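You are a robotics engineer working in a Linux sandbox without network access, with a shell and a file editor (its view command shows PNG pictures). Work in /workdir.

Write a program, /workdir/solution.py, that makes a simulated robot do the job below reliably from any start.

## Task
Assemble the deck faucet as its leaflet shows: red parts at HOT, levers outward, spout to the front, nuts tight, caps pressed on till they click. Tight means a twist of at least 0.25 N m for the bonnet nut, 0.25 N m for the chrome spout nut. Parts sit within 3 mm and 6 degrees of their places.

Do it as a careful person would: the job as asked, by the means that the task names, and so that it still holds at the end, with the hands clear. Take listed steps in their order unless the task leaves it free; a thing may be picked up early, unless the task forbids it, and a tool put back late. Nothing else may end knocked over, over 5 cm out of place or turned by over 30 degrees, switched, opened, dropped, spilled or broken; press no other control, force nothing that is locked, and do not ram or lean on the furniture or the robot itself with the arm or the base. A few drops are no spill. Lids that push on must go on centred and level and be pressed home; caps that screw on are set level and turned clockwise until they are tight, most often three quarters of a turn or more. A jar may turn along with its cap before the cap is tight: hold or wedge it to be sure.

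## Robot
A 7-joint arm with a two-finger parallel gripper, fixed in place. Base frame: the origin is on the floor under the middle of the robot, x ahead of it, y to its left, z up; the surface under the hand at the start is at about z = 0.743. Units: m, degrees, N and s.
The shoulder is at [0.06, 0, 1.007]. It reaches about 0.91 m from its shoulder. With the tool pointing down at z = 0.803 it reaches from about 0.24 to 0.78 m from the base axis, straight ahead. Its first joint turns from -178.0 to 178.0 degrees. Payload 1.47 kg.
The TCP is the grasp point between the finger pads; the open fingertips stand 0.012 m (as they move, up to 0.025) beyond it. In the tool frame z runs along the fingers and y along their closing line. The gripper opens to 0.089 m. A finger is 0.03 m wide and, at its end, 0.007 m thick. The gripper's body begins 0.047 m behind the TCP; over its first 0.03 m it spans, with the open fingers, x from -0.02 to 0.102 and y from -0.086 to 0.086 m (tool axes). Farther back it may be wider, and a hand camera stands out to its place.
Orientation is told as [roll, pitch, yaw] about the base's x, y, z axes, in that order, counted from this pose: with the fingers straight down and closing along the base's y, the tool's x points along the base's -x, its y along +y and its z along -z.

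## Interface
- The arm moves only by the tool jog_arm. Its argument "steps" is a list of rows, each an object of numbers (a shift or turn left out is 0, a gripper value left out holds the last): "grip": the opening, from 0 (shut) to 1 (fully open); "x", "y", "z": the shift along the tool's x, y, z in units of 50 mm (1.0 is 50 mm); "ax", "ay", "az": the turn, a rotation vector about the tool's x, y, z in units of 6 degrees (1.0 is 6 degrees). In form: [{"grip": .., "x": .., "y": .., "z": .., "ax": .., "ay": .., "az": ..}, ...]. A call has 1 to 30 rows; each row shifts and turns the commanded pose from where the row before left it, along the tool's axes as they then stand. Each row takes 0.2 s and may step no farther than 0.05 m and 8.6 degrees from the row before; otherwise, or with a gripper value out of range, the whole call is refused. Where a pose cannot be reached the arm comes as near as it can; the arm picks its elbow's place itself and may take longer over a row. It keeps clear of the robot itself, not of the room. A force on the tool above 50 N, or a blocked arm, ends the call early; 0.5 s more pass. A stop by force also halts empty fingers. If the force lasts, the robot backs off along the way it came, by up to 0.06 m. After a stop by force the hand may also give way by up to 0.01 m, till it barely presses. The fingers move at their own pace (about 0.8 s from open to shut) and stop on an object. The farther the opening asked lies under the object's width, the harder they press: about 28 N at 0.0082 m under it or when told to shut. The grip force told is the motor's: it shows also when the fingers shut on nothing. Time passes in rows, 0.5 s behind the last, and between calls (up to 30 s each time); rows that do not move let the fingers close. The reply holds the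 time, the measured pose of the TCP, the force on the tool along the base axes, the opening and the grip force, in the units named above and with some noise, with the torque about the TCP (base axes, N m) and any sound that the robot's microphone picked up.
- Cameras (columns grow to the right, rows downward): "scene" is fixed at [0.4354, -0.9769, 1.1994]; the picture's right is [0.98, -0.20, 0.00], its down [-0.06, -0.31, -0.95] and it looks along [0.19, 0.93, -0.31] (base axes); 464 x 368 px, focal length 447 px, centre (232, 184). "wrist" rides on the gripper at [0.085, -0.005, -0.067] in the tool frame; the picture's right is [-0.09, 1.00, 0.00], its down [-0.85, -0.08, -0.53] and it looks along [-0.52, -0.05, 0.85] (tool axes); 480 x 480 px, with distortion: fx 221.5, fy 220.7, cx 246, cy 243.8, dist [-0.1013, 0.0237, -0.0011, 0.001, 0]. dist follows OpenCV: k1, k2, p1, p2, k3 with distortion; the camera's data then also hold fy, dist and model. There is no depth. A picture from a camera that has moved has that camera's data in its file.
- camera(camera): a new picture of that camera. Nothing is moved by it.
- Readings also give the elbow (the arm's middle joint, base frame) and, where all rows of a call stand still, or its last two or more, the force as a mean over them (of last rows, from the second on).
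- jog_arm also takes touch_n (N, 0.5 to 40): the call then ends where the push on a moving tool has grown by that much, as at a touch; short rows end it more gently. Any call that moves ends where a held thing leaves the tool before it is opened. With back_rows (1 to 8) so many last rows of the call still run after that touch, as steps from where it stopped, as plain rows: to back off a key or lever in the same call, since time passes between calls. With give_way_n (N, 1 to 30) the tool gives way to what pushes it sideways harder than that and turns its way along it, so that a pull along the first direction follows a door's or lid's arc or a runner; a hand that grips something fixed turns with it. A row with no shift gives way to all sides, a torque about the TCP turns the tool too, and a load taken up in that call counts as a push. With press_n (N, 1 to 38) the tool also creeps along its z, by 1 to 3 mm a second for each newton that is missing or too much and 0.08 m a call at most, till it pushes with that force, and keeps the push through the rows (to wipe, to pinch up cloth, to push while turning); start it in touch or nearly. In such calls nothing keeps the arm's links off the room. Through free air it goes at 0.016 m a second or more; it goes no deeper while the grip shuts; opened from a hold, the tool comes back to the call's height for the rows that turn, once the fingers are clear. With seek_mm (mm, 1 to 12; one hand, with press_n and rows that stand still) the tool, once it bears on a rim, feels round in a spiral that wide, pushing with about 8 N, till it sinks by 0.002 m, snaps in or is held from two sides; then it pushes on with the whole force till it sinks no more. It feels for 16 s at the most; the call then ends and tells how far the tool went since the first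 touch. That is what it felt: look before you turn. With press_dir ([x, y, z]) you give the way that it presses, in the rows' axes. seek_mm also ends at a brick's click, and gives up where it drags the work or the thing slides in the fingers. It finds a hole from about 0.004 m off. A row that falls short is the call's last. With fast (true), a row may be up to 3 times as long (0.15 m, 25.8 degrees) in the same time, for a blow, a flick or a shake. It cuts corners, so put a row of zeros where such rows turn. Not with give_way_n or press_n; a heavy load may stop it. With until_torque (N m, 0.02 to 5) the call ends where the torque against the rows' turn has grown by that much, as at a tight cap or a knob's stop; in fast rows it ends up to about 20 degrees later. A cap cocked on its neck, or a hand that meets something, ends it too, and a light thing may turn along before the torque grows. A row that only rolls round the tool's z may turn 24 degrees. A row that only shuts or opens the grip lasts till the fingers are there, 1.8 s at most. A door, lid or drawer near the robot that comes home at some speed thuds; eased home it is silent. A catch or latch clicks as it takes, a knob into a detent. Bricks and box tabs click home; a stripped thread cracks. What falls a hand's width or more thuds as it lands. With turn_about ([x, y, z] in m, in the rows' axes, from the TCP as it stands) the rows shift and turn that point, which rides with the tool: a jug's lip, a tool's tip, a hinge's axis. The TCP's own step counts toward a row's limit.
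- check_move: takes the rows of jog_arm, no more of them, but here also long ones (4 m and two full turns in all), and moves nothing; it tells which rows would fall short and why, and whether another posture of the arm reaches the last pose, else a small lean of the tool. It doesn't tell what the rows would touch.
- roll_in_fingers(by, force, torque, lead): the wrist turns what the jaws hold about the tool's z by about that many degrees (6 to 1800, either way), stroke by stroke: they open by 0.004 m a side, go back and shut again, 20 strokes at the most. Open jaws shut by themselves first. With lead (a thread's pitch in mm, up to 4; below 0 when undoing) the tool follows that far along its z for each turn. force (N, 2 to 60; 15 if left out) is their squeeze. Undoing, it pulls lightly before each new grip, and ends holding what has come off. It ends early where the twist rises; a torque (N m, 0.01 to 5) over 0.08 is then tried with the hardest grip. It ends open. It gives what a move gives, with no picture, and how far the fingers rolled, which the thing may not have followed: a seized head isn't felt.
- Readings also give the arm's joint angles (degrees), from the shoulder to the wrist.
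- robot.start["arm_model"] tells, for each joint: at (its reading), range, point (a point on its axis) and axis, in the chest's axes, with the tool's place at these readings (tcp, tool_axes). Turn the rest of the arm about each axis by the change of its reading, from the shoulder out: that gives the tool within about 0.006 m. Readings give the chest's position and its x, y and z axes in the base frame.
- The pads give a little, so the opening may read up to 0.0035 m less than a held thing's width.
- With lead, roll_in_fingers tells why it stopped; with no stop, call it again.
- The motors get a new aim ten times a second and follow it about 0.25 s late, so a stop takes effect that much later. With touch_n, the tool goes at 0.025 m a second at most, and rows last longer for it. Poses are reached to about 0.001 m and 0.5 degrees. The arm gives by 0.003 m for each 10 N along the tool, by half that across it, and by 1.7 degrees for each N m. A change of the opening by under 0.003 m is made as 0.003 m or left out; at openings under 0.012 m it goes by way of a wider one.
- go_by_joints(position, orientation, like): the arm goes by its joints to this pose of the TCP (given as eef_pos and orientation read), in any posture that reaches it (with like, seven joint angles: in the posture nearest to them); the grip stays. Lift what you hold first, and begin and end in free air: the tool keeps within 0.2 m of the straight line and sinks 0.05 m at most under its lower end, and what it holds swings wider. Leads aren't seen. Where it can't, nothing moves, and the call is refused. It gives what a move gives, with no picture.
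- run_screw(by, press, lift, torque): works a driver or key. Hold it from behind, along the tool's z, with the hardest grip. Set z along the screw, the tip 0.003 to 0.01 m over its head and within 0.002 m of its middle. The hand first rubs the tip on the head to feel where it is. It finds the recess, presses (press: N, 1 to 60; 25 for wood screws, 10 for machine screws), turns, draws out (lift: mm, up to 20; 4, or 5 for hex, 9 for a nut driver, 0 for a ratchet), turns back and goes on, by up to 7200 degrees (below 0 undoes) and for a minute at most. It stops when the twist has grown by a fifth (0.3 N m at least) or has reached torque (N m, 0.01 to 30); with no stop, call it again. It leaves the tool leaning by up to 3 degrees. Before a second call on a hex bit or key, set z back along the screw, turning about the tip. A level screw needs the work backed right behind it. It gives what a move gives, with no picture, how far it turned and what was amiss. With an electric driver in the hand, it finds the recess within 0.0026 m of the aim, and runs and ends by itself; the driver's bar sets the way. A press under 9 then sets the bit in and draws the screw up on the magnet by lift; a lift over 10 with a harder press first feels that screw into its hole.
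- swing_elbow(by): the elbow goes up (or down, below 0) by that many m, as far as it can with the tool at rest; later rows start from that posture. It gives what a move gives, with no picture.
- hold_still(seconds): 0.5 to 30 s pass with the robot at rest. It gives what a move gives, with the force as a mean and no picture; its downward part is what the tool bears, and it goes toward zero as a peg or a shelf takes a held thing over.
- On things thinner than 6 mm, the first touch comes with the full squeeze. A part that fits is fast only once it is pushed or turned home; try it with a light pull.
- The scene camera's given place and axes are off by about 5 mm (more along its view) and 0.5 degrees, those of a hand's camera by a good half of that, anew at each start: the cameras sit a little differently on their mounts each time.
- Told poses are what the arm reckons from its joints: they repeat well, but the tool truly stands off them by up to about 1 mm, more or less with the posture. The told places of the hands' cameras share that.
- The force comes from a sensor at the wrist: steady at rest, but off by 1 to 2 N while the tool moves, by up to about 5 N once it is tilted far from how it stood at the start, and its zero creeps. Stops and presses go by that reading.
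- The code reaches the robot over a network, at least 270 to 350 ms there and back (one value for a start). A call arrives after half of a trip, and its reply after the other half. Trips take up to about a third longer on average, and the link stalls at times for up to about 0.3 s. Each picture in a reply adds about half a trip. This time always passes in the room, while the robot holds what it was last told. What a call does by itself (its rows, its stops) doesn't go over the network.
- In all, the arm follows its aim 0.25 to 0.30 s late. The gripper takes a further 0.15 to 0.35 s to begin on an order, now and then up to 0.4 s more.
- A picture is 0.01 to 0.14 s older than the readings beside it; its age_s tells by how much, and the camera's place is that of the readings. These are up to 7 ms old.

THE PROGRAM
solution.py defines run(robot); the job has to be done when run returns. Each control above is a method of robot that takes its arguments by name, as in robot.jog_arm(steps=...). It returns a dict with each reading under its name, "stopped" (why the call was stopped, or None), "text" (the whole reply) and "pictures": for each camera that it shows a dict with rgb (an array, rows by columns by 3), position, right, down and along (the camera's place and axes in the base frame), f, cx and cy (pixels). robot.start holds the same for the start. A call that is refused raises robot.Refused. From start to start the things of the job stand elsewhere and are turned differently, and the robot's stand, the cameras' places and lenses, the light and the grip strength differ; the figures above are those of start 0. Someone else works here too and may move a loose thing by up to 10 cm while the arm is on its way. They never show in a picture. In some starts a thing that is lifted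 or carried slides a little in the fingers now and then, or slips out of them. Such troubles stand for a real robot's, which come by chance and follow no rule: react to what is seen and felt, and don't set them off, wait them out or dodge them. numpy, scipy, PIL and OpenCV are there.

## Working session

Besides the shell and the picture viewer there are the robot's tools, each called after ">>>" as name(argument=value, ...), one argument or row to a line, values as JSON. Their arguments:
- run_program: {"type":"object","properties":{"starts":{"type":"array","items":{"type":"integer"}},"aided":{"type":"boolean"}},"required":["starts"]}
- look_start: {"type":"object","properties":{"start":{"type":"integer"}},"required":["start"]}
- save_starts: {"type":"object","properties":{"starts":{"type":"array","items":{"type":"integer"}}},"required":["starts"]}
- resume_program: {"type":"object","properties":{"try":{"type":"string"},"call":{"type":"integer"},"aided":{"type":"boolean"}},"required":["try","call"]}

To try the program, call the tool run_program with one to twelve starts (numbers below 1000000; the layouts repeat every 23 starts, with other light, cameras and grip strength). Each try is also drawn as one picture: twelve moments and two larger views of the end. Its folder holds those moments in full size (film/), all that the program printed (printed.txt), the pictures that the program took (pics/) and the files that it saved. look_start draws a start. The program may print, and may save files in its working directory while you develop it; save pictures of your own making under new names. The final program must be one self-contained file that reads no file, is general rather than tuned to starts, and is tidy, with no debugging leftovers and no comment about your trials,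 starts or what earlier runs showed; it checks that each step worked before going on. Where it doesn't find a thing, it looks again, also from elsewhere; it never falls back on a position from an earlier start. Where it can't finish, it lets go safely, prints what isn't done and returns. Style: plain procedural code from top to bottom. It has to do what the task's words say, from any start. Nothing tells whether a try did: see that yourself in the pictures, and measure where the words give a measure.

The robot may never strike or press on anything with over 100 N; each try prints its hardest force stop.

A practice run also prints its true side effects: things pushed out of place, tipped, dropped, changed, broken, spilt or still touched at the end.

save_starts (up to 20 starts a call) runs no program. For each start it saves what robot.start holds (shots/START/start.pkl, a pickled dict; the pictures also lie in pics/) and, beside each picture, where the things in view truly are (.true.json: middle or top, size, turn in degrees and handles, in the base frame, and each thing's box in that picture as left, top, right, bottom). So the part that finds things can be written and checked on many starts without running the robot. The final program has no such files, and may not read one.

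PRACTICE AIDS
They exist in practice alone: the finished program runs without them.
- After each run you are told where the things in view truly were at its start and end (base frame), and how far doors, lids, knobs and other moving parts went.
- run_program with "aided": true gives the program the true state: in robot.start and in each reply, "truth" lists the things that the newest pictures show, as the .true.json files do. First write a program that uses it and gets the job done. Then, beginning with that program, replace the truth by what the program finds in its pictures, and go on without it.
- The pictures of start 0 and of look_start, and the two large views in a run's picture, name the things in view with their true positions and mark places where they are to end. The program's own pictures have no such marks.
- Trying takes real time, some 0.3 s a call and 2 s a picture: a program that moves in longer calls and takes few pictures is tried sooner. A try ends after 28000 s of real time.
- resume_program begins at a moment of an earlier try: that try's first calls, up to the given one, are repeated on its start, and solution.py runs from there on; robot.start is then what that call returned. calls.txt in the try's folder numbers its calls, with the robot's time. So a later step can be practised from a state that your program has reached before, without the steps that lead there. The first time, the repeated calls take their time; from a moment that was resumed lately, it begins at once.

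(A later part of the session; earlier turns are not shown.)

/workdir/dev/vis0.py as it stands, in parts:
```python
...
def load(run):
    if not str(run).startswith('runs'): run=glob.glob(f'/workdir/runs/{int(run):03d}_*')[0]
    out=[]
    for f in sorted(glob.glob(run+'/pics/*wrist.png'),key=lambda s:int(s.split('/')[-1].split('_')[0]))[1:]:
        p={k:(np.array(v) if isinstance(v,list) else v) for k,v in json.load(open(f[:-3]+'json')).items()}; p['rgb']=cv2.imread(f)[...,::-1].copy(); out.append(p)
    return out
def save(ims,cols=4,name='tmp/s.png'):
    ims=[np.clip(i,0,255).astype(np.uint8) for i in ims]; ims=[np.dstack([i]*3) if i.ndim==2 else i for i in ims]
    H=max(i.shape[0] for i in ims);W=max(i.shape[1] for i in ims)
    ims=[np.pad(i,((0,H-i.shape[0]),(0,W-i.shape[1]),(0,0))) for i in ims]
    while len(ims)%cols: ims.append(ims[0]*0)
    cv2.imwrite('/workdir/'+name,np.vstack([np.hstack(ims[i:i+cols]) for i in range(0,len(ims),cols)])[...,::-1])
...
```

>>> run_program(
  starts=[1,2,3,4,5,6,7,8,9,10,11,12],
  aided=true,
)

```text
start 1: the program ran to its end; ended at 46 s after 28 calls; force stops 0; side effects: none; picture: runs/016_start1/film.png
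truly, at the start (base frame, m): rubber valve seat middle [0.524, -0.353, 0.747], turned -82.0 degrees; red valve cartridge middle [0.726, 0.041, 0.765], turned -71.0 degrees; chrome valve cover middle [0.676, -0.041, 0.755], turned -103.0 degrees; faucet lever middle [0.672, 0.115, 0.747], turned 2.0 degrees; white bearing ring middle [0.51, -0.007, 0.744], turned -71.0 degrees; rubber valve seat middle [0.436, -0.347, 0.747], turned -137.0 degrees; blue valve cartridge middle [0.616, -0.41, 0.765], turned -174.0 degrees; chrome valve cover middle [0.527, -0.474, 0.755], turned -107.0 degrees; faucet lever middle [0.604, -0.635, 0.747], turned -27.0 degrees; white bearing ring middle [0.463, -0.125, 0.744], turned -113.0 degrees; swing spout middle [0.513, -0.198, 0.774], turned -15.0 degrees; red index button middle [0.403, -0.415, 0.746], turned -95.0 degrees; bonnet nut middle [0.569, -0.419, 0.747], turned -110.0 degrees; blue index button middle [0.558, 0.024, 0.746], turned -78.0 degrees; chrome spout nut middle [0.817, 0.032, 0.745], turned -77.0 degrees; black dome cap middle [0.675, -0.453, 0.747], turned -111.0 degrees
truly, at the end (base frame, m): rubber valve seat middle [0.524, -0.353, 0.747], turned -82.0 degrees; red valve cartridge middle [0.726, 0.041, 0.765], turned -71.0 degrees; chrome valve cover middle [0.676, -0.041, 0.755], turned -103.0 degrees; faucet lever middle [0.672, 0.115, 0.747], turned 2.0 degrees; white bearing ring middle [0.51, -0.007, 0.744], turned -71.0 degrees; rubber valve seat middle [0.436, -0.347, 0.747], turned -137.0 degrees; blue valve cartridge middle [0.616, -0.41, 0.765], turned -174.0 degrees; chrome valve cover middle [0.527, -0.474, 0.755], turned -107.0 degrees; faucet lever middle [0.604, -0.635, 0.747], turned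 -27.0 degrees; white bearing ring middle [0.463, -0.125, 0.744], turned -113.0 degrees; swing spout middle [0.513, -0.198, 0.774], turned -15.0 degrees; bonnet nut middle [0.72, -0.141, 0.747], turned -125.0 degrees; red index button middle [0.403, -0.415, 0.746], turned -95.0 degrees; bonnet nut middle [0.569, -0.419, 0.747], turned -110.0 degrees; blue index button middle [0.558, 0.024, 0.746], turned -78.0 degrees; chrome spout nut middle [0.817, 0.032, 0.745], turned -77.0 degrees

start 2: the program ran to its end; ended at 43 s after 28 calls; force stops 0; side effects: none; picture: runs/016_start2/film.png
truly, at the start (base frame, m): rubber valve seat middle [0.749, -0.226, 0.739], turned 74.0 degrees; red valve cartridge middle [0.676, -0.301, 0.759], turned 122.0 degrees; chrome valve cover middle [0.598, -0.236, 0.748], turned 84.0 degrees; faucet lever middle [0.618, -0.429, 0.739], turned 159.0 degrees; white bearing ring middle [0.814, -0.204, 0.735], turned 102.0 degrees; rubber valve seat middle [0.697, 0.107, 0.739], turned 90.0 degrees; blue valve cartridge middle [0.545, 0.083, 0.759], turned 35.0 degrees; chrome valve cover middle [0.57, 0.283, 0.748], turned 79.0 degrees; faucet lever middle [0.433, 0.322, 0.739], turned 175.0 degrees; white bearing ring middle [0.771, 0.127, 0.735], turned 111.0 degrees; swing spout middle [0.763, -0.004, 0.769], turned -171.0 degrees; bonnet nut middle [0.671, -0.213, 0.738], turned 100.0 degrees; red index button middle [0.559, 0.165, 0.737], turned 87.0 degrees; bonnet nut middle [0.634, 0.205, 0.738], turned 80.0 degrees; blue index button middle [0.772, -0.348, 0.737], turned 98.0 degrees; chrome spout nut middle [0.716, 0.308, 0.737], turned 92.0 degrees
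truly, at the end (base frame, m): rubber valve seat middle [0.749, -0.226, 0.739], turned 74.0 degrees; red valve cartridge middle [0.676, -0.301, 0.759], turned 122.0 degrees; chrome valve cover middle [0.598, -0.236, 0.748], turned 84.0 degrees; faucet lever middle [0.618, -0.429, 0.739], turned 159.0 degrees; white bearing ring middle [0.814, -0.204, 0.735], turned 102.0 degrees; rubber valve seat middle [0.697, 0.107, 0.739], turned 90.0 degrees; blue valve cartridge middle [0.545, 0.083, 0.759], turned 35.0 degrees; chrome valve cover middle [0.57, 0.283, 0.748], turned 79.0 degrees; faucet lever middle [0.433, 0.322, 0.739], turned 175.0 degrees; white bearing ring middle [0.771, 0.127, 0.735], turned 111.0 degrees; swing spout middle [0.763, -0.004, 0.769], turned -171.0 degrees; bonnet nut middle [0.671, -0.213, 0.738], turned 100.0 degrees; red index button middle [0.559, 0.165, 0.737], turned 87.0 degrees; bonnet nut middle [0.634, 0.205, 0.738], turned 80.0 degrees; blue index button middle [0.772, -0.348, 0.737], turned 98.0 degrees; chrome spout nut middle [0.716, 0.308, 0.737], turned 92.0 degrees

start 3: the program ran to its end; ended at 46 s after 28 calls; force stops 0; side effects: none; picture: runs/016_start3/film.png
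truly, at the start (base frame, m): rubber valve seat middle [0.573, -0.048, 0.747], turned -125.0 degrees; red valve cartridge middle [0.538, -0.434, 0.767], turned -74.0 degrees; chrome valve cover middle [0.705, 0.015, 0.756], turned -67.0 degrees; faucet lever middle [0.599, 0.253, 0.747], turned -32.0 degrees; white bearing ring middle [0.47, -0.021, 0.743], turned -101.0 degrees; rubber valve seat middle [0.569, -0.331, 0.747], turned -70.0 degrees; blue valve cartridge middle [0.654, 0.07, 0.767], turned -139.0 degrees; chrome valve cover middle [0.772, -0.426, 0.756], turned -108.0 degrees; faucet lever middle [0.724, -0.541, 0.747], turned -26.0 degrees; white bearing ring middle [0.524, 0.087, 0.743], turned -78.0 degrees; swing spout middle [0.514, -0.148, 0.776], turned -8.0 degrees; bonnet nut middle [0.389, -0.331, 0.746], turned -67.0 degrees; red index button middle [0.62, 0.01, 0.745], turned -71.0 degrees; bonnet nut middle [0.554, -0.485, 0.746], turned -125.0 degrees; blue index button middle [0.457, -0.282, 0.745], turned -101.0 degrees; chrome spout nut middle [0.748, 0.12, 0.745], turned -130.0 degrees
truly, at the end (base frame, m): rubber valve seat middle [0.573, -0.048, 0.747], turned -125.0 degrees; red valve cartridge middle [0.538, -0.434, 0.767], turned -74.0 degrees; chrome valve cover middle [0.705, 0.015, 0.756], turned -67.0 degrees; faucet lever middle [0.599, 0.253, 0.747], turned -32.0 degrees; white bearing ring middle [0.47, -0.021, 0.743], turned -101.0 degrees; rubber valve seat middle [0.569, -0.331, 0.747], turned -70.0 degrees; blue valve cartridge middle [0.654, 0.07, 0.767], turned -139.0 degrees; chrome valve cover middle [0.772, -0.426, 0.756], turned -108.0 degrees; faucet lever middle [0.724, -0.541, 0.747], turned -26.0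 degrees; white bearing ring middle [0.524, 0.087, 0.743], turned -78.0 degrees; swing spout middle [0.514, -0.148, 0.776], turned -8.0 degrees; bonnet nut middle [0.389, -0.331, 0.746], turned -67.0 degrees; red index button middle [0.62, 0.01, 0.745], turned -71.0 degrees; bonnet nut middle [0.554, -0.485, 0.746], turned -125.0 degrees; blue index button middle [0.457, -0.282, 0.745], turned -101.0 degrees; chrome spout nut middle [0.748, 0.12, 0.745], turned -130.0 degrees

start 4: the program ran to its end; ended at 43 s after 28 calls; force stops 0; side effects: none; picture: runs/016_start4/film.png
truly, at the start (base frame, m): rubber valve seat middle [0.58, 0.192, 0.743], turned -137.0 degrees; red valve cartridge middle [0.669, 0.23, 0.761], turned -75.0 degrees; chrome valve cover middle [0.714, 0.11, 0.751], turned -68.0 degrees; faucet lever middle [0.652, 0.298, 0.743], turned 11.0 degrees; white bearing ring middle [0.471, -0.048, 0.739], turned -90.0 degrees; rubber valve seat middle [0.613, -0.227, 0.743], turned -120.0 degrees; blue valve cartridge middle [0.645, -0.336, 0.761], turned -140.0 degrees; chrome valve cover middle [0.739, -0.36, 0.751], turned -89.0 degrees; faucet lever middle [0.698, -0.465, 0.743], turned -8.0 degrees; white bearing ring middle [0.459, -0.155, 0.739], turned -115.0 degrees; swing spout middle [0.552, -0.083, 0.769], turned 1.0 degrees; bonnet nut middle [0.65, 0.09, 0.743], turned -46.0 degrees; red index button middle [0.526, -0.257, 0.742], turned -77.0 degrees; bonnet nut middle [0.716, -0.265, 0.743], turned -76.0 degrees; blue index button middle [0.574, 0.105, 0.742], turned -62.0 degrees; chrome spout nut middle [0.763, 0.255, 0.741], turned -82.0 degrees
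truly, at the end (base frame, m): rubber valve seat middle [0.58, 0.192, 0.743], turned -137.0 degrees; red valve cartridge middle [0.669, 0.23, 0.761], turned -75.0 degrees; chrome valve cover middle [0.714, 0.11, 0.751], turned -68.0 degrees; faucet lever middle [0.652, 0.298, 0.743], turned 11.0 degrees; white bearing ring middle [0.471, -0.048, 0.739], turned -90.0 degrees; rubber valve seat middle [0.613, -0.227, 0.743], turned -120.0 degrees; blue valve cartridge middle [0.645, -0.336, 0.761], turned -140.0 degrees; chrome valve cover middle [0.739, -0.36, 0.751], turned -89.0 degrees; faucet lever middle [0.698, -0.465, 0.743], turned -8.0 degrees; white bearing ring middle [0.459, -0.155, 0.739], turned -115.0 degrees; swing spout middle [0.552, -0.083, 0.769], turned 1.0 degrees; bonnet nut middle [0.65, 0.09, 0.743], turned -46.0 degrees; red index button middle [0.526, -0.257, 0.742], turned -77.0 degrees; bonnet nut middle [0.716, -0.265, 0.743], turned -76.0 degrees; blue index button middle [0.574, 0.105, 0.742], turned -62.0 degrees; chrome spout nut middle [0.763, 0.255, 0.741], turned -82.0 degrees

start 5: the program ran to its end; ended at 44 s after 28 calls; force stops 0; side effects: none; picture: runs/016_start5/film.png
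truly, at the start (base frame, m): rubber valve seat middle [0.501, 0.026, 0.748], turned -92.0 degrees; red valve cartridge middle [0.625, -0.367, 0.767], turned -74.0 degrees; chrome valve cover middle [0.734, 0.037, 0.756], turned -97.0 degrees; faucet lever middle [0.782, 0.216, 0.748], turned -10.0 degrees; white bearing ring middle [0.58, -0.031, 0.744], turned -92.0 degrees; rubber valve seat middle [0.572, -0.3, 0.748], turned -119.0 degrees; blue valve cartridge middle [0.65, 0.118, 0.767], turned -126.0 degrees; chrome valve cover middle [0.672, -0.46, 0.756], turned -141.0 degrees; faucet lever middle [0.619, -0.626, 0.748], turned 17.0 degrees; white bearing ring middle [0.467, -0.254, 0.744], turned -76.0 degrees; swing spout middle [0.521, -0.162, 0.775], turned -16.0 degrees; bonnet nut middle [0.678, 0.018, 0.747], turned -114.0 degrees; red index button middle [0.481, -0.406, 0.746], turned -74.0 degrees; bonnet nut middle [0.586, -0.421, 0.747], turned -83.0 degrees; blue index button middle [0.47, 0.081, 0.746], turned -138.0 degrees; chrome spout nut middle [0.755, 0.162, 0.746], turned -83.0 degrees
truly, at the end (base frame, m): rubber valve seat middle [0.501, 0.026, 0.748], turned -92.0 degrees; red valve cartridge middle [0.625, -0.367, 0.767], turned -74.0 degrees; chrome valve cover middle [0.734, 0.037, 0.756], turned -97.0 degrees; faucet lever middle [0.782, 0.216, 0.748], turned -10.0 degrees; white bearing ring middle [0.58, -0.031, 0.744], turned -92.0 degrees; rubber valve seat middle [0.572, -0.3, 0.748], turned -119.0 degrees; blue valve cartridge middle [0.65, 0.118, 0.767], turned -126.0 degrees; chrome valve cover middle [0.672, -0.46, 0.756], turned -141.0 degrees; faucet lever middle [0.619, -0.626, 0.748], turned 17.0 degrees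; white bearing ring middle [0.467, -0.254, 0.744], turned -76.0 degrees; swing spout middle [0.521, -0.162, 0.775], turned -16.0 degrees; bonnet nut middle [0.678, 0.018, 0.747], turned -114.0 degrees; red index button middle [0.481, -0.406, 0.746], turned -74.0 degrees; bonnet nut middle [0.586, -0.421, 0.747], turned -83.0 degrees; blue index button middle [0.47, 0.081, 0.746], turned -138.0 degrees; chrome spout nut middle [0.755, 0.162, 0.746], turned -83.0 degrees

start 6: the program ran to its end; ended at 41 s after 28 calls; force stops 0; side effects: none; picture: runs/016_start6/film.png
truly, at the start (base frame, m): rubber valve seat middle [0.516, 0.264, 0.741], turned -83.0 degrees; red valve cartridge middle [0.567, 0.37, 0.76], turned -61.0 degrees; chrome valve cover middle [0.676, 0.269, 0.749], turned -62.0 degrees; faucet lever middle [0.529, 0.418, 0.741], turned 6.0 degrees; white bearing ring middle [0.595, 0.123, 0.737], turned -76.0 degrees; rubber valve seat middle [0.621, -0.214, 0.741], turned -64.0 degrees; blue valve cartridge middle [0.705, -0.155, 0.76], turned -108.0 degrees; chrome valve cover middle [0.878, -0.163, 0.749], turned -84.0 degrees; faucet lever middle [0.767, -0.329, 0.741], turned -10.0 degrees; white bearing ring middle [0.591, -0.099, 0.737], turned -60.0 degrees; swing spout middle [0.549, 0.048, 0.769], turned 13.0 degrees; bonnet nut middle [0.595, 0.295, 0.741], turned -87.0 degrees; red index button middle [0.484, -0.136, 0.739], turned -92.0 degrees; bonnet nut middle [0.73, -0.214, 0.741], turned -91.0 degrees; blue index button middle [0.43, 0.248, 0.739], turned -117.0 degrees; chrome spout nut middle [0.653, 0.389, 0.739], turned -69.0 degrees
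truly, at the end (base frame, m): rubber valve seat middle [0.516, 0.264, 0.741], turned -83.0 degrees; red valve cartridge middle [0.567, 0.37, 0.76], turned -61.0 degrees; chrome valve cover middle [0.676, 0.269, 0.749], turned -62.0 degrees; faucet lever middle [0.529, 0.418, 0.741], turned 6.0 degrees; white bearing ring middle [0.595, 0.123, 0.737], turned -76.0 degrees; rubber valve seat middle [0.621, -0.214, 0.741], turned -64.0 degrees; blue valve cartridge middle [0.705, -0.155, 0.76], turned -108.0 degrees; chrome valve cover middle [0.878, -0.163, 0.749], turned -84.0 degrees; faucet lever middle [0.767, -0.329, 0.741], turned -10.0 degrees; white bearing ring middle [0.591, -0.099, 0.737], turned -60.0 degrees; swing spout middle [0.549, 0.048, 0.769], turned 13.0 degrees; bonnet nut middle [0.595, 0.295, 0.741], turned -87.0 degrees; red index button middle [0.484, -0.136, 0.739], turned -92.0 degrees; bonnet nut middle [0.73, -0.214, 0.741], turned -91.0 degrees; blue index button middle [0.43, 0.248, 0.739], turned -117.0 degrees; chrome spout nut middle [0.653, 0.389, 0.739], turned -69.0 degrees

start 7: the program ran to its end; ended at 42 s after 28 calls; force stops 0; side effects: none; picture: runs/016_start7/film.png
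truly, at the start (base frame, m): rubber valve seat middle [0.536, 0.174, 0.744], turned -94.0 degrees; red valve cartridge middle [0.682, -0.201, 0.763], turned -55.0 degrees; chrome valve cover middle [0.689, 0.192, 0.752], turned -111.0 degrees; faucet lever middle [0.624, 0.363, 0.744], turned -20.0 degrees; white bearing ring middle [0.479, 0.111, 0.74], turned -120.0 degrees; rubber valve seat middle [0.714, -0.256, 0.744], turned -98.0 degrees; blue valve cartridge middle [0.613, 0.161, 0.763], turned -140.0 degrees; chrome valve cover middle [0.754, -0.293, 0.752], turned -65.0 degrees; faucet lever middle [0.638, -0.441, 0.744], turned 12.0 degrees; white bearing ring middle [0.498, -0.16, 0.74], turned -45.0 degrees; swing spout middle [0.533, -0.038, 0.771], turned 6.0 degrees; bonnet nut middle [0.578, 0.199, 0.744], turned -53.0 degrees; red index button middle [0.582, 0.272, 0.742], turned -64.0 degrees; bonnet nut middle [0.669, -0.269, 0.744], turned -69.0 degrees; blue index button middle [0.648, -0.335, 0.742], turned -64.0 degrees; chrome spout nut middle [0.808, 0.235, 0.742], turned -97.0 degrees
truly, at the end (base frame, m): rubber valve seat middle [0.536, 0.174, 0.744], turned -94.0 degrees; red valve cartridge middle [0.682, -0.201, 0.763], turned -55.0 degrees; chrome valve cover middle [0.689, 0.192, 0.752], turned -111.0 degrees; faucet lever middle [0.624, 0.363, 0.744], turned -20.0 degrees; white bearing ring middle [0.479, 0.111, 0.74], turned -120.0 degrees; rubber valve seat middle [0.714, -0.256, 0.744], turned -98.0 degrees; blue valve cartridge middle [0.613, 0.161, 0.763], turned -140.0 degrees; chrome valve cover middle [0.754, -0.293, 0.752], turned -65.0 degrees; faucet lever middle [0.638, -0.441, 0.744], turned 12.0 degrees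; white bearing ring middle [0.498, -0.16, 0.74], turned -45.0 degrees; swing spout middle [0.533, -0.038, 0.771], turned 6.0 degrees; bonnet nut middle [0.578, 0.199, 0.744], turned -53.0 degrees; red index button middle [0.582, 0.272, 0.742], turned -64.0 degrees; bonnet nut middle [0.669, -0.269, 0.744], turned -69.0 degrees; blue index button middle [0.648, -0.335, 0.742], turned -64.0 degrees; chrome spout nut middle [0.808, 0.235, 0.742], turned -97.0 degrees

start 8: the program ran to its end; ended at 43 s after 28 calls; force stops 0; side effects: none; picture: runs/016_start8/film.png
truly, at the start (base frame, m): rubber valve seat middle [0.533, 0.05, 0.745], turned -101.0 degrees; red valve cartridge middle [0.726, 0.127, 0.764], turned -76.0 degrees; chrome valve cover middle [0.758, -0.049, 0.753], turned -73.0 degrees; faucet lever middle [0.659, 0.186, 0.745], turned 8.0 degrees; white bearing ring middle [0.523, -0.027, 0.741], turned -86.0 degrees; rubber valve seat middle [0.651, 0.042, 0.745], turned -99.0 degrees; blue valve cartridge middle [0.664, -0.402, 0.764], turned -131.0 degrees; chrome valve cover middle [0.649, -0.526, 0.753], turned -89.0 degrees; faucet lever middle [0.537, -0.529, 0.745], turned -27.0 degrees; white bearing ring middle [0.54, -0.319, 0.741], turned -95.0 degrees; swing spout middle [0.526, -0.182, 0.772], turned -11.0 degrees; bonnet nut middle [0.609, -0.385, 0.744], turned -125.0 degrees; red index button middle [0.597, 0.011, 0.743], turned -63.0 degrees; bonnet nut middle [0.468, -0.423, 0.744], turned -127.0 degrees; blue index button middle [0.583, -0.48, 0.743], turned -127.0 degrees; chrome spout nut middle [0.869, 0.013, 0.743], turned -150.0 degrees
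truly, at the end (base frame, m): rubber valve seat middle [0.533, 0.05, 0.745], turned -101.0 degrees; red valve cartridge middle [0.726, 0.127, 0.764], turned -76.0 degrees; chrome valve cover middle [0.758, -0.049, 0.753], turned -73.0 degrees; faucet lever middle [0.659, 0.186, 0.745], turned 8.0 degrees; white bearing ring middle [0.523, -0.027, 0.741], turned -86.0 degrees; rubber valve seat middle [0.651, 0.042, 0.745], turned -99.0 degrees; blue valve cartridge middle [0.664, -0.402, 0.764], turned -131.0 degrees; chrome valve cover middle [0.649, -0.526, 0.753], turned -89.0 degrees; faucet lever middle [0.537, -0.529, 0.745], turned -27.0 degrees; white bearing ring middle [0.54, -0.319, 0.741], turned -95.0 degrees; swing spout middle [0.526, -0.182, 0.772], turned -11.0 degrees; bonnet nut middle [0.609, -0.385, 0.744], turned -125.0 degrees; red index button middle [0.597, 0.011, 0.743], turned -63.0 degrees; bonnet nut middle [0.468, -0.423, 0.744], turned -127.0 degrees; blue index button middle [0.583, -0.48, 0.743], turned -127.0 degrees; chrome spout nut middle [0.869, 0.013, 0.743], turned -150.0 degrees

start 9: the program ran to its end; ended at 43 s after 28 calls; force stops 0; side effects: none; picture: runs/016_start9/film.png
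truly, at the start (base frame, m): rubber valve seat middle [0.577, -0.028, 0.757], turned -153.0 degrees; red valve cartridge middle [0.626, 0.132, 0.776], turned -71.0 degrees; chrome valve cover middle [0.671, -0.029, 0.765], turned -109.0 degrees; faucet lever middle [0.829, 0.119, 0.757], turned -35.0 degrees; white bearing ring middle [0.437, -0.129, 0.753], turned -80.0 degrees; rubber valve seat middle [0.57, -0.371, 0.757], turned -125.0 degrees; blue valve cartridge middle [0.544, -0.439, 0.776], turned -139.0 degrees; chrome valve cover middle [0.679, -0.54, 0.765], turned -135.0 degrees; faucet lever middle [0.456, -0.563, 0.757], turned -9.0 degrees; white bearing ring middle [0.381, -0.314, 0.753], turned -133.0 degrees; swing spout middle [0.489, -0.204, 0.782], turned -19.0 degrees; bonnet nut middle [0.449, 0.018, 0.757], turned -112.0 degrees; red index button middle [0.429, -0.435, 0.756], turned -94.0 degrees; bonnet nut middle [0.503, -0.516, 0.757], turned -112.0 degrees; blue index button middle [0.679, 0.034, 0.756], turned -72.0 degrees; chrome spout nut middle [0.776, 0.066, 0.755], turned -109.0 degrees
truly, at the end (base frame, m): rubber valve seat middle [0.577, -0.028, 0.757], turned -153.0 degrees; red valve cartridge middle [0.626, 0.132, 0.776], turned -71.0 degrees; chrome valve cover middle [0.671, -0.029, 0.765], turned -109.0 degrees; faucet lever middle [0.829, 0.119, 0.757], turned -35.0 degrees; white bearing ring middle [0.437, -0.129, 0.753], turned -80.0 degrees; rubber valve seat middle [0.57, -0.371, 0.757], turned -125.0 degrees; blue valve cartridge middle [0.544, -0.439, 0.776], turned -139.0 degrees; chrome valve cover middle [0.679, -0.54, 0.765], turned -135.0 degrees; faucet lever middle [0.456, -0.563, 0.757],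 turned -9.0 degrees; white bearing ring middle [0.381, -0.314, 0.753], turned -133.0 degrees; swing spout middle [0.489, -0.204, 0.782], turned -19.0 degrees; bonnet nut middle [0.449, 0.018, 0.757], turned -112.0 degrees; red index button middle [0.429, -0.435, 0.756], turned -94.0 degrees; bonnet nut middle [0.503, -0.516, 0.757], turned -112.0 degrees; blue index button middle [0.679, 0.034, 0.756], turned -72.0 degrees; chrome spout nut middle [0.776, 0.066, 0.755], turned -109.0 degrees

start 10: the program ran to its end; ended at 42 s after 28 calls; force stops 0; side effects: none; picture: runs/016_start10/film.png
truly, at the start (base frame, m): rubber valve seat middle [0.661, 0.217, 0.747], turned -112.0 degrees; red valve cartridge middle [0.614, -0.265, 0.767], turned -92.0 degrees; chrome valve cover middle [0.631, 0.108, 0.755], turned -106.0 degrees; faucet lever middle [0.552, 0.289, 0.747], turned 27.0 degrees; white bearing ring middle [0.482, 0.069, 0.743], turned -91.0 degrees; rubber valve seat middle [0.562, -0.298, 0.747], turned -80.0 degrees; blue valve cartridge middle [0.684, 0.262, 0.767], turned -115.0 degrees; chrome valve cover middle [0.741, -0.347, 0.755], turned -87.0 degrees; faucet lever middle [0.779, -0.433, 0.747], turned 9.0 degrees; white bearing ring middle [0.526, -0.267, 0.743], turned -66.0 degrees; swing spout middle [0.532, -0.07, 0.776], turned 2.0 degrees; bonnet nut middle [0.601, 0.196, 0.746], turned -59.0 degrees; red index button middle [0.582, -0.41, 0.745], turned -108.0 degrees; bonnet nut middle [0.651, -0.405, 0.746], turned -101.0 degrees; blue index button middle [0.533, 0.234, 0.745], turned -128.0 degrees; chrome spout nut middle [0.779, 0.254, 0.745], turned -87.0 degrees
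truly, at the end (base frame, m): rubber valve seat middle [0.661, 0.217, 0.747], turned -112.0 degrees; red valve cartridge middle [0.614, -0.265, 0.767], turned -92.0 degrees; chrome valve cover middle [0.631, 0.108, 0.755], turned -106.0 degrees; faucet lever middle [0.552, 0.289, 0.747], turned 27.0 degrees; white bearing ring middle [0.482, 0.069, 0.743], turned -91.0 degrees; rubber valve seat middle [0.562, -0.298, 0.747], turned -80.0 degrees; blue valve cartridge middle [0.684, 0.262, 0.767], turned -115.0 degrees; chrome valve cover middle [0.741, -0.347, 0.755], turned -87.0 degrees; faucet lever middle [0.779, -0.433, 0.747], turned 9.0 degrees; white bearing ring middle [0.526, -0.267, 0.743], turned -66.0 degrees; swing spout middle [0.532, -0.07, 0.776], turned 2.0 degrees; bonnet nut middle [0.601, 0.196, 0.746], turned -59.0 degrees; red index button middle [0.582, -0.41, 0.745], turned -108.0 degrees; bonnet nut middle [0.651, -0.405, 0.746], turned -101.0 degrees; blue index button middle [0.533, 0.234, 0.745], turned -128.0 degrees; chrome spout nut middle [0.779, 0.254, 0.745], turned -87.0 degrees

start 11: the program ran to its end; ended at 43 s after 28 calls; force stops 0; side effects: none; picture: runs/016_start11/film.png
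truly, at the start (base frame, m): rubber valve seat middle [0.457, 0.034, 0.745], turned -96.0 degrees; red valve cartridge middle [0.654, -0.341, 0.764], turned -75.0 degrees; chrome valve cover middle [0.749, 0.131, 0.753], turned -83.0 degrees; faucet lever middle [0.685, 0.271, 0.745], turned -1.0 degrees; white bearing ring middle [0.519, -0.012, 0.741], turned -102.0 degrees; rubber valve seat middle [0.588, -0.366, 0.745], turned -89.0 degrees; blue valve cartridge middle [0.637, 0.221, 0.764], turned -180.0 degrees; chrome valve cover middle [0.771, -0.421, 0.753], turned -121.0 degrees; faucet lever middle [0.596, -0.504, 0.745], turned -14.0 degrees; white bearing ring middle [0.562, 0.057, 0.741], turned -103.0 degrees; swing spout middle [0.559, -0.119, 0.773], turned -3.0 degrees; bonnet nut middle [0.68, 0.109, 0.745], turned -102.0 degrees; red index button middle [0.487, -0.335, 0.744], turned -121.0 degrees; bonnet nut middle [0.659, -0.412, 0.745], turned -90.0 degrees; blue index button middle [0.481, -0.216, 0.744], turned -105.0 degrees; chrome spout nut middle [0.779, 0.202, 0.743], turned -83.0 degrees
truly, at the end (base frame, m): rubber valve seat middle [0.457, 0.034, 0.745], turned -96.0 degrees; red valve cartridge middle [0.654, -0.341, 0.764], turned -75.0 degrees; chrome valve cover middle [0.749, 0.131, 0.753], turned -83.0 degrees; faucet lever middle [0.685, 0.271, 0.745], turned -1.0 degrees; white bearing ring middle [0.519, -0.012, 0.741], turned -102.0 degrees; rubber valve seat middle [0.588, -0.366, 0.745], turned -89.0 degrees; blue valve cartridge middle [0.637, 0.221, 0.764], turned -180.0 degrees; chrome valve cover middle [0.771, -0.421, 0.753], turned -121.0 degrees; faucet lever middle [0.596, -0.504, 0.745], turned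 -14.0 degrees; white bearing ring middle [0.562, 0.057, 0.741], turned -103.0 degrees; swing spout middle [0.559, -0.119, 0.773], turned -3.0 degrees; bonnet nut middle [0.68, 0.109, 0.745], turned -102.0 degrees; red index button middle [0.487, -0.335, 0.744], turned -121.0 degrees; bonnet nut middle [0.659, -0.412, 0.745], turned -90.0 degrees; blue index button middle [0.481, -0.216, 0.744], turned -105.0 degrees; chrome spout nut middle [0.779, 0.202, 0.743], turned -83.0 degrees

start 12: the program ran to its end; ended at 45 s after 28 calls; force stops 0; side effects: none; picture: runs/016_start12/film.png
truly, at the start (base frame, m): rubber valve seat middle [0.551, -0.112, 0.758], turned -127.0 degrees; red valve cartridge middle [0.441, -0.556, 0.778], turned -112.0 degrees; chrome valve cover middle [0.645, -0.173, 0.767], turned -151.0 degrees; faucet lever middle [0.796, -0.136, 0.758], turned -54.0 degrees; white bearing ring middle [0.554, -0.212, 0.754], turned -159.0 degrees; rubber valve seat middle [0.397, -0.529, 0.758], turned -88.0 degrees; blue valve cartridge middle [0.719, -0.118, 0.778], turned -168.0 degrees; chrome valve cover middle [0.412, -0.748, 0.767], turned -103.0 degrees; faucet lever middle [0.246, -0.681, 0.758], turned -4.0 degrees; white bearing ring middle [0.327, -0.302, 0.754], turned -168.0 degrees; swing spout middle [0.431, -0.34, 0.787], turned -31.0 degrees; bonnet nut middle [0.671, -0.3, 0.758], turned -117.0 degrees; red index button middle [0.307, -0.588, 0.756], turned -110.0 degrees; bonnet nut middle [0.368, -0.654, 0.758], turned -96.0 degrees; blue index button middle [0.51, -0.178, 0.756], turned -136.0 degrees; chrome spout nut middle [0.808, -0.3, 0.756], turned -114.0 degrees
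truly, at the end (base frame, m): rubber valve seat middle [0.551, -0.112, 0.758], turned -127.0 degrees; red valve cartridge middle [0.441, -0.556, 0.778], turned -112.0 degrees; chrome valve cover middle [0.645, -0.173, 0.767], turned -151.0 degrees; faucet lever middle [0.796, -0.136, 0.758], turned -54.0 degrees; white bearing ring middle [0.554, -0.212, 0.754], turned -159.0 degrees; rubber valve seat middle [0.397, -0.529, 0.758], turned -88.0 degrees; blue valve cartridge middle [0.719, -0.118, 0.778], turned -168.0 degrees; chrome valve cover middle [0.412, -0.748, 0.767], turned -103.0 degrees; faucet lever middle [0.246, -0.681, 0.758], turned -4.0 degrees; white bearing ring middle [0.327, -0.302, 0.754], turned -168.0 degrees; swing spout middle [0.431, -0.34, 0.787], turned -31.0 degrees; bonnet nut middle [0.671, -0.3, 0.758], turned -117.0 degrees; red index button middle [0.307, -0.588, 0.756], turned -110.0 degrees; bonnet nut middle [0.368, -0.654, 0.758], turned -96.0 degrees; blue index button middle [0.51, -0.178, 0.756], turned -136.0 degrees; chrome spout nut middle [0.808, -0.3, 0.756], turned -114.0 degrees
```

```bash
cd /workdir; ls -ld --time-style=full-iso runs/*/shots.pkl | tail -12 | cut -c30-
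```

```text
4304 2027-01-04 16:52:54.706851238 +0000 runs/016_start1/shots.pkl
4288 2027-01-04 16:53:21.138852353 +0000 runs/016_start10/shots.pkl
4318 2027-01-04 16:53:18.302852234 +0000 runs/016_start11/shots.pkl
4292 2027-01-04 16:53:46.794853435 +0000 runs/016_start12/shots.pkl
4314 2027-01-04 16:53:45.094853364 +0000 runs/016_start2/shots.pkl
4217 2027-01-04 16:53:21.978852389 +0000 runs/016_start3/shots.pkl
4277 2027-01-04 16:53:44.962853358 +0000 runs/016_start4/shots.pkl
4279 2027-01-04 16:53:43.414853293 +0000 runs/016_start5/shots.pkl
4270 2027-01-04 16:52:51.806851116 +0000 runs/016_start6/shots.pkl
4290 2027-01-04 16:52:51.794851116 +0000 runs/016_start7/shots.pkl
4306 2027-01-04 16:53:19.302852276 +0000 runs/016_start8/shots.pkl
4280 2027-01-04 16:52:51.804416160 +0000 runs/016_start9/shots.pkl
```

```bash
cd /workdir; cat > dev/data.py <<'EOF'
import glob,pickle,numpy as np,cv2,sys,time
np.set_printoptions(precision=4,suppress=True,linewidth=220)
def shots(run,start): return pickle.load(open(f'/workdir/runs/{run:03d}_start{start}/shots.pkl','rb'))
def starts(run): return sorted(int(p.split('start')[-1]) for p in glob.glob(f'/workdir/runs/{run:03d}_start*'))
def save(ims,cols=4,name='tmp/s.png',k=1):
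    ims=[np.clip(i,0,255).astype(np.uint8) for i in ims]; ims=[np.dstack([i]*3) if i.ndim==2 else i for i in ims]
    if k!=1: ims=[cv2.resize(i,None,fx=k,fy=k,interpolation=cv2.INTER_AREA if k<1 else cv2.INTER_CUBIC) for i in ims]
    H=max(i.shape[0] for i in ims);W=max(i.shape[1] for i in ims)
    ims=[np.pad(i,((0,H-i.shape[0]),(0,W-i.shape[1]),(0,0))) for i in ims]
    while len(ims)%cols: ims.append(ims[0]*0)
    cv2.imwrite('/workdir/'+name,np.vstack([np.hstack(ims[i:i+cols]) for i in range(0,len(ims),cols)])[...,::-1])
def label(im,t,at=(3,14),c=(0,255,0),k=0.5):
    im=np.ascontiguousarray(np.clip(im,0,255).astype(np.uint8)); cv2.putText(im,str(t),at,0,k,c,1,cv2.LINE_AA); return im
EOF
python3 - <<'EOF'
import sys; sys.path.insert(0,'dev')
from data import *
ims=[]
for s in starts(16):
    S=shots(16,s)
    ims+=[label(S[i]['pic']['rgb'][:330],s) for i in (5,7)]
save(ims,4)
EOF
```

```text
(no output)
```

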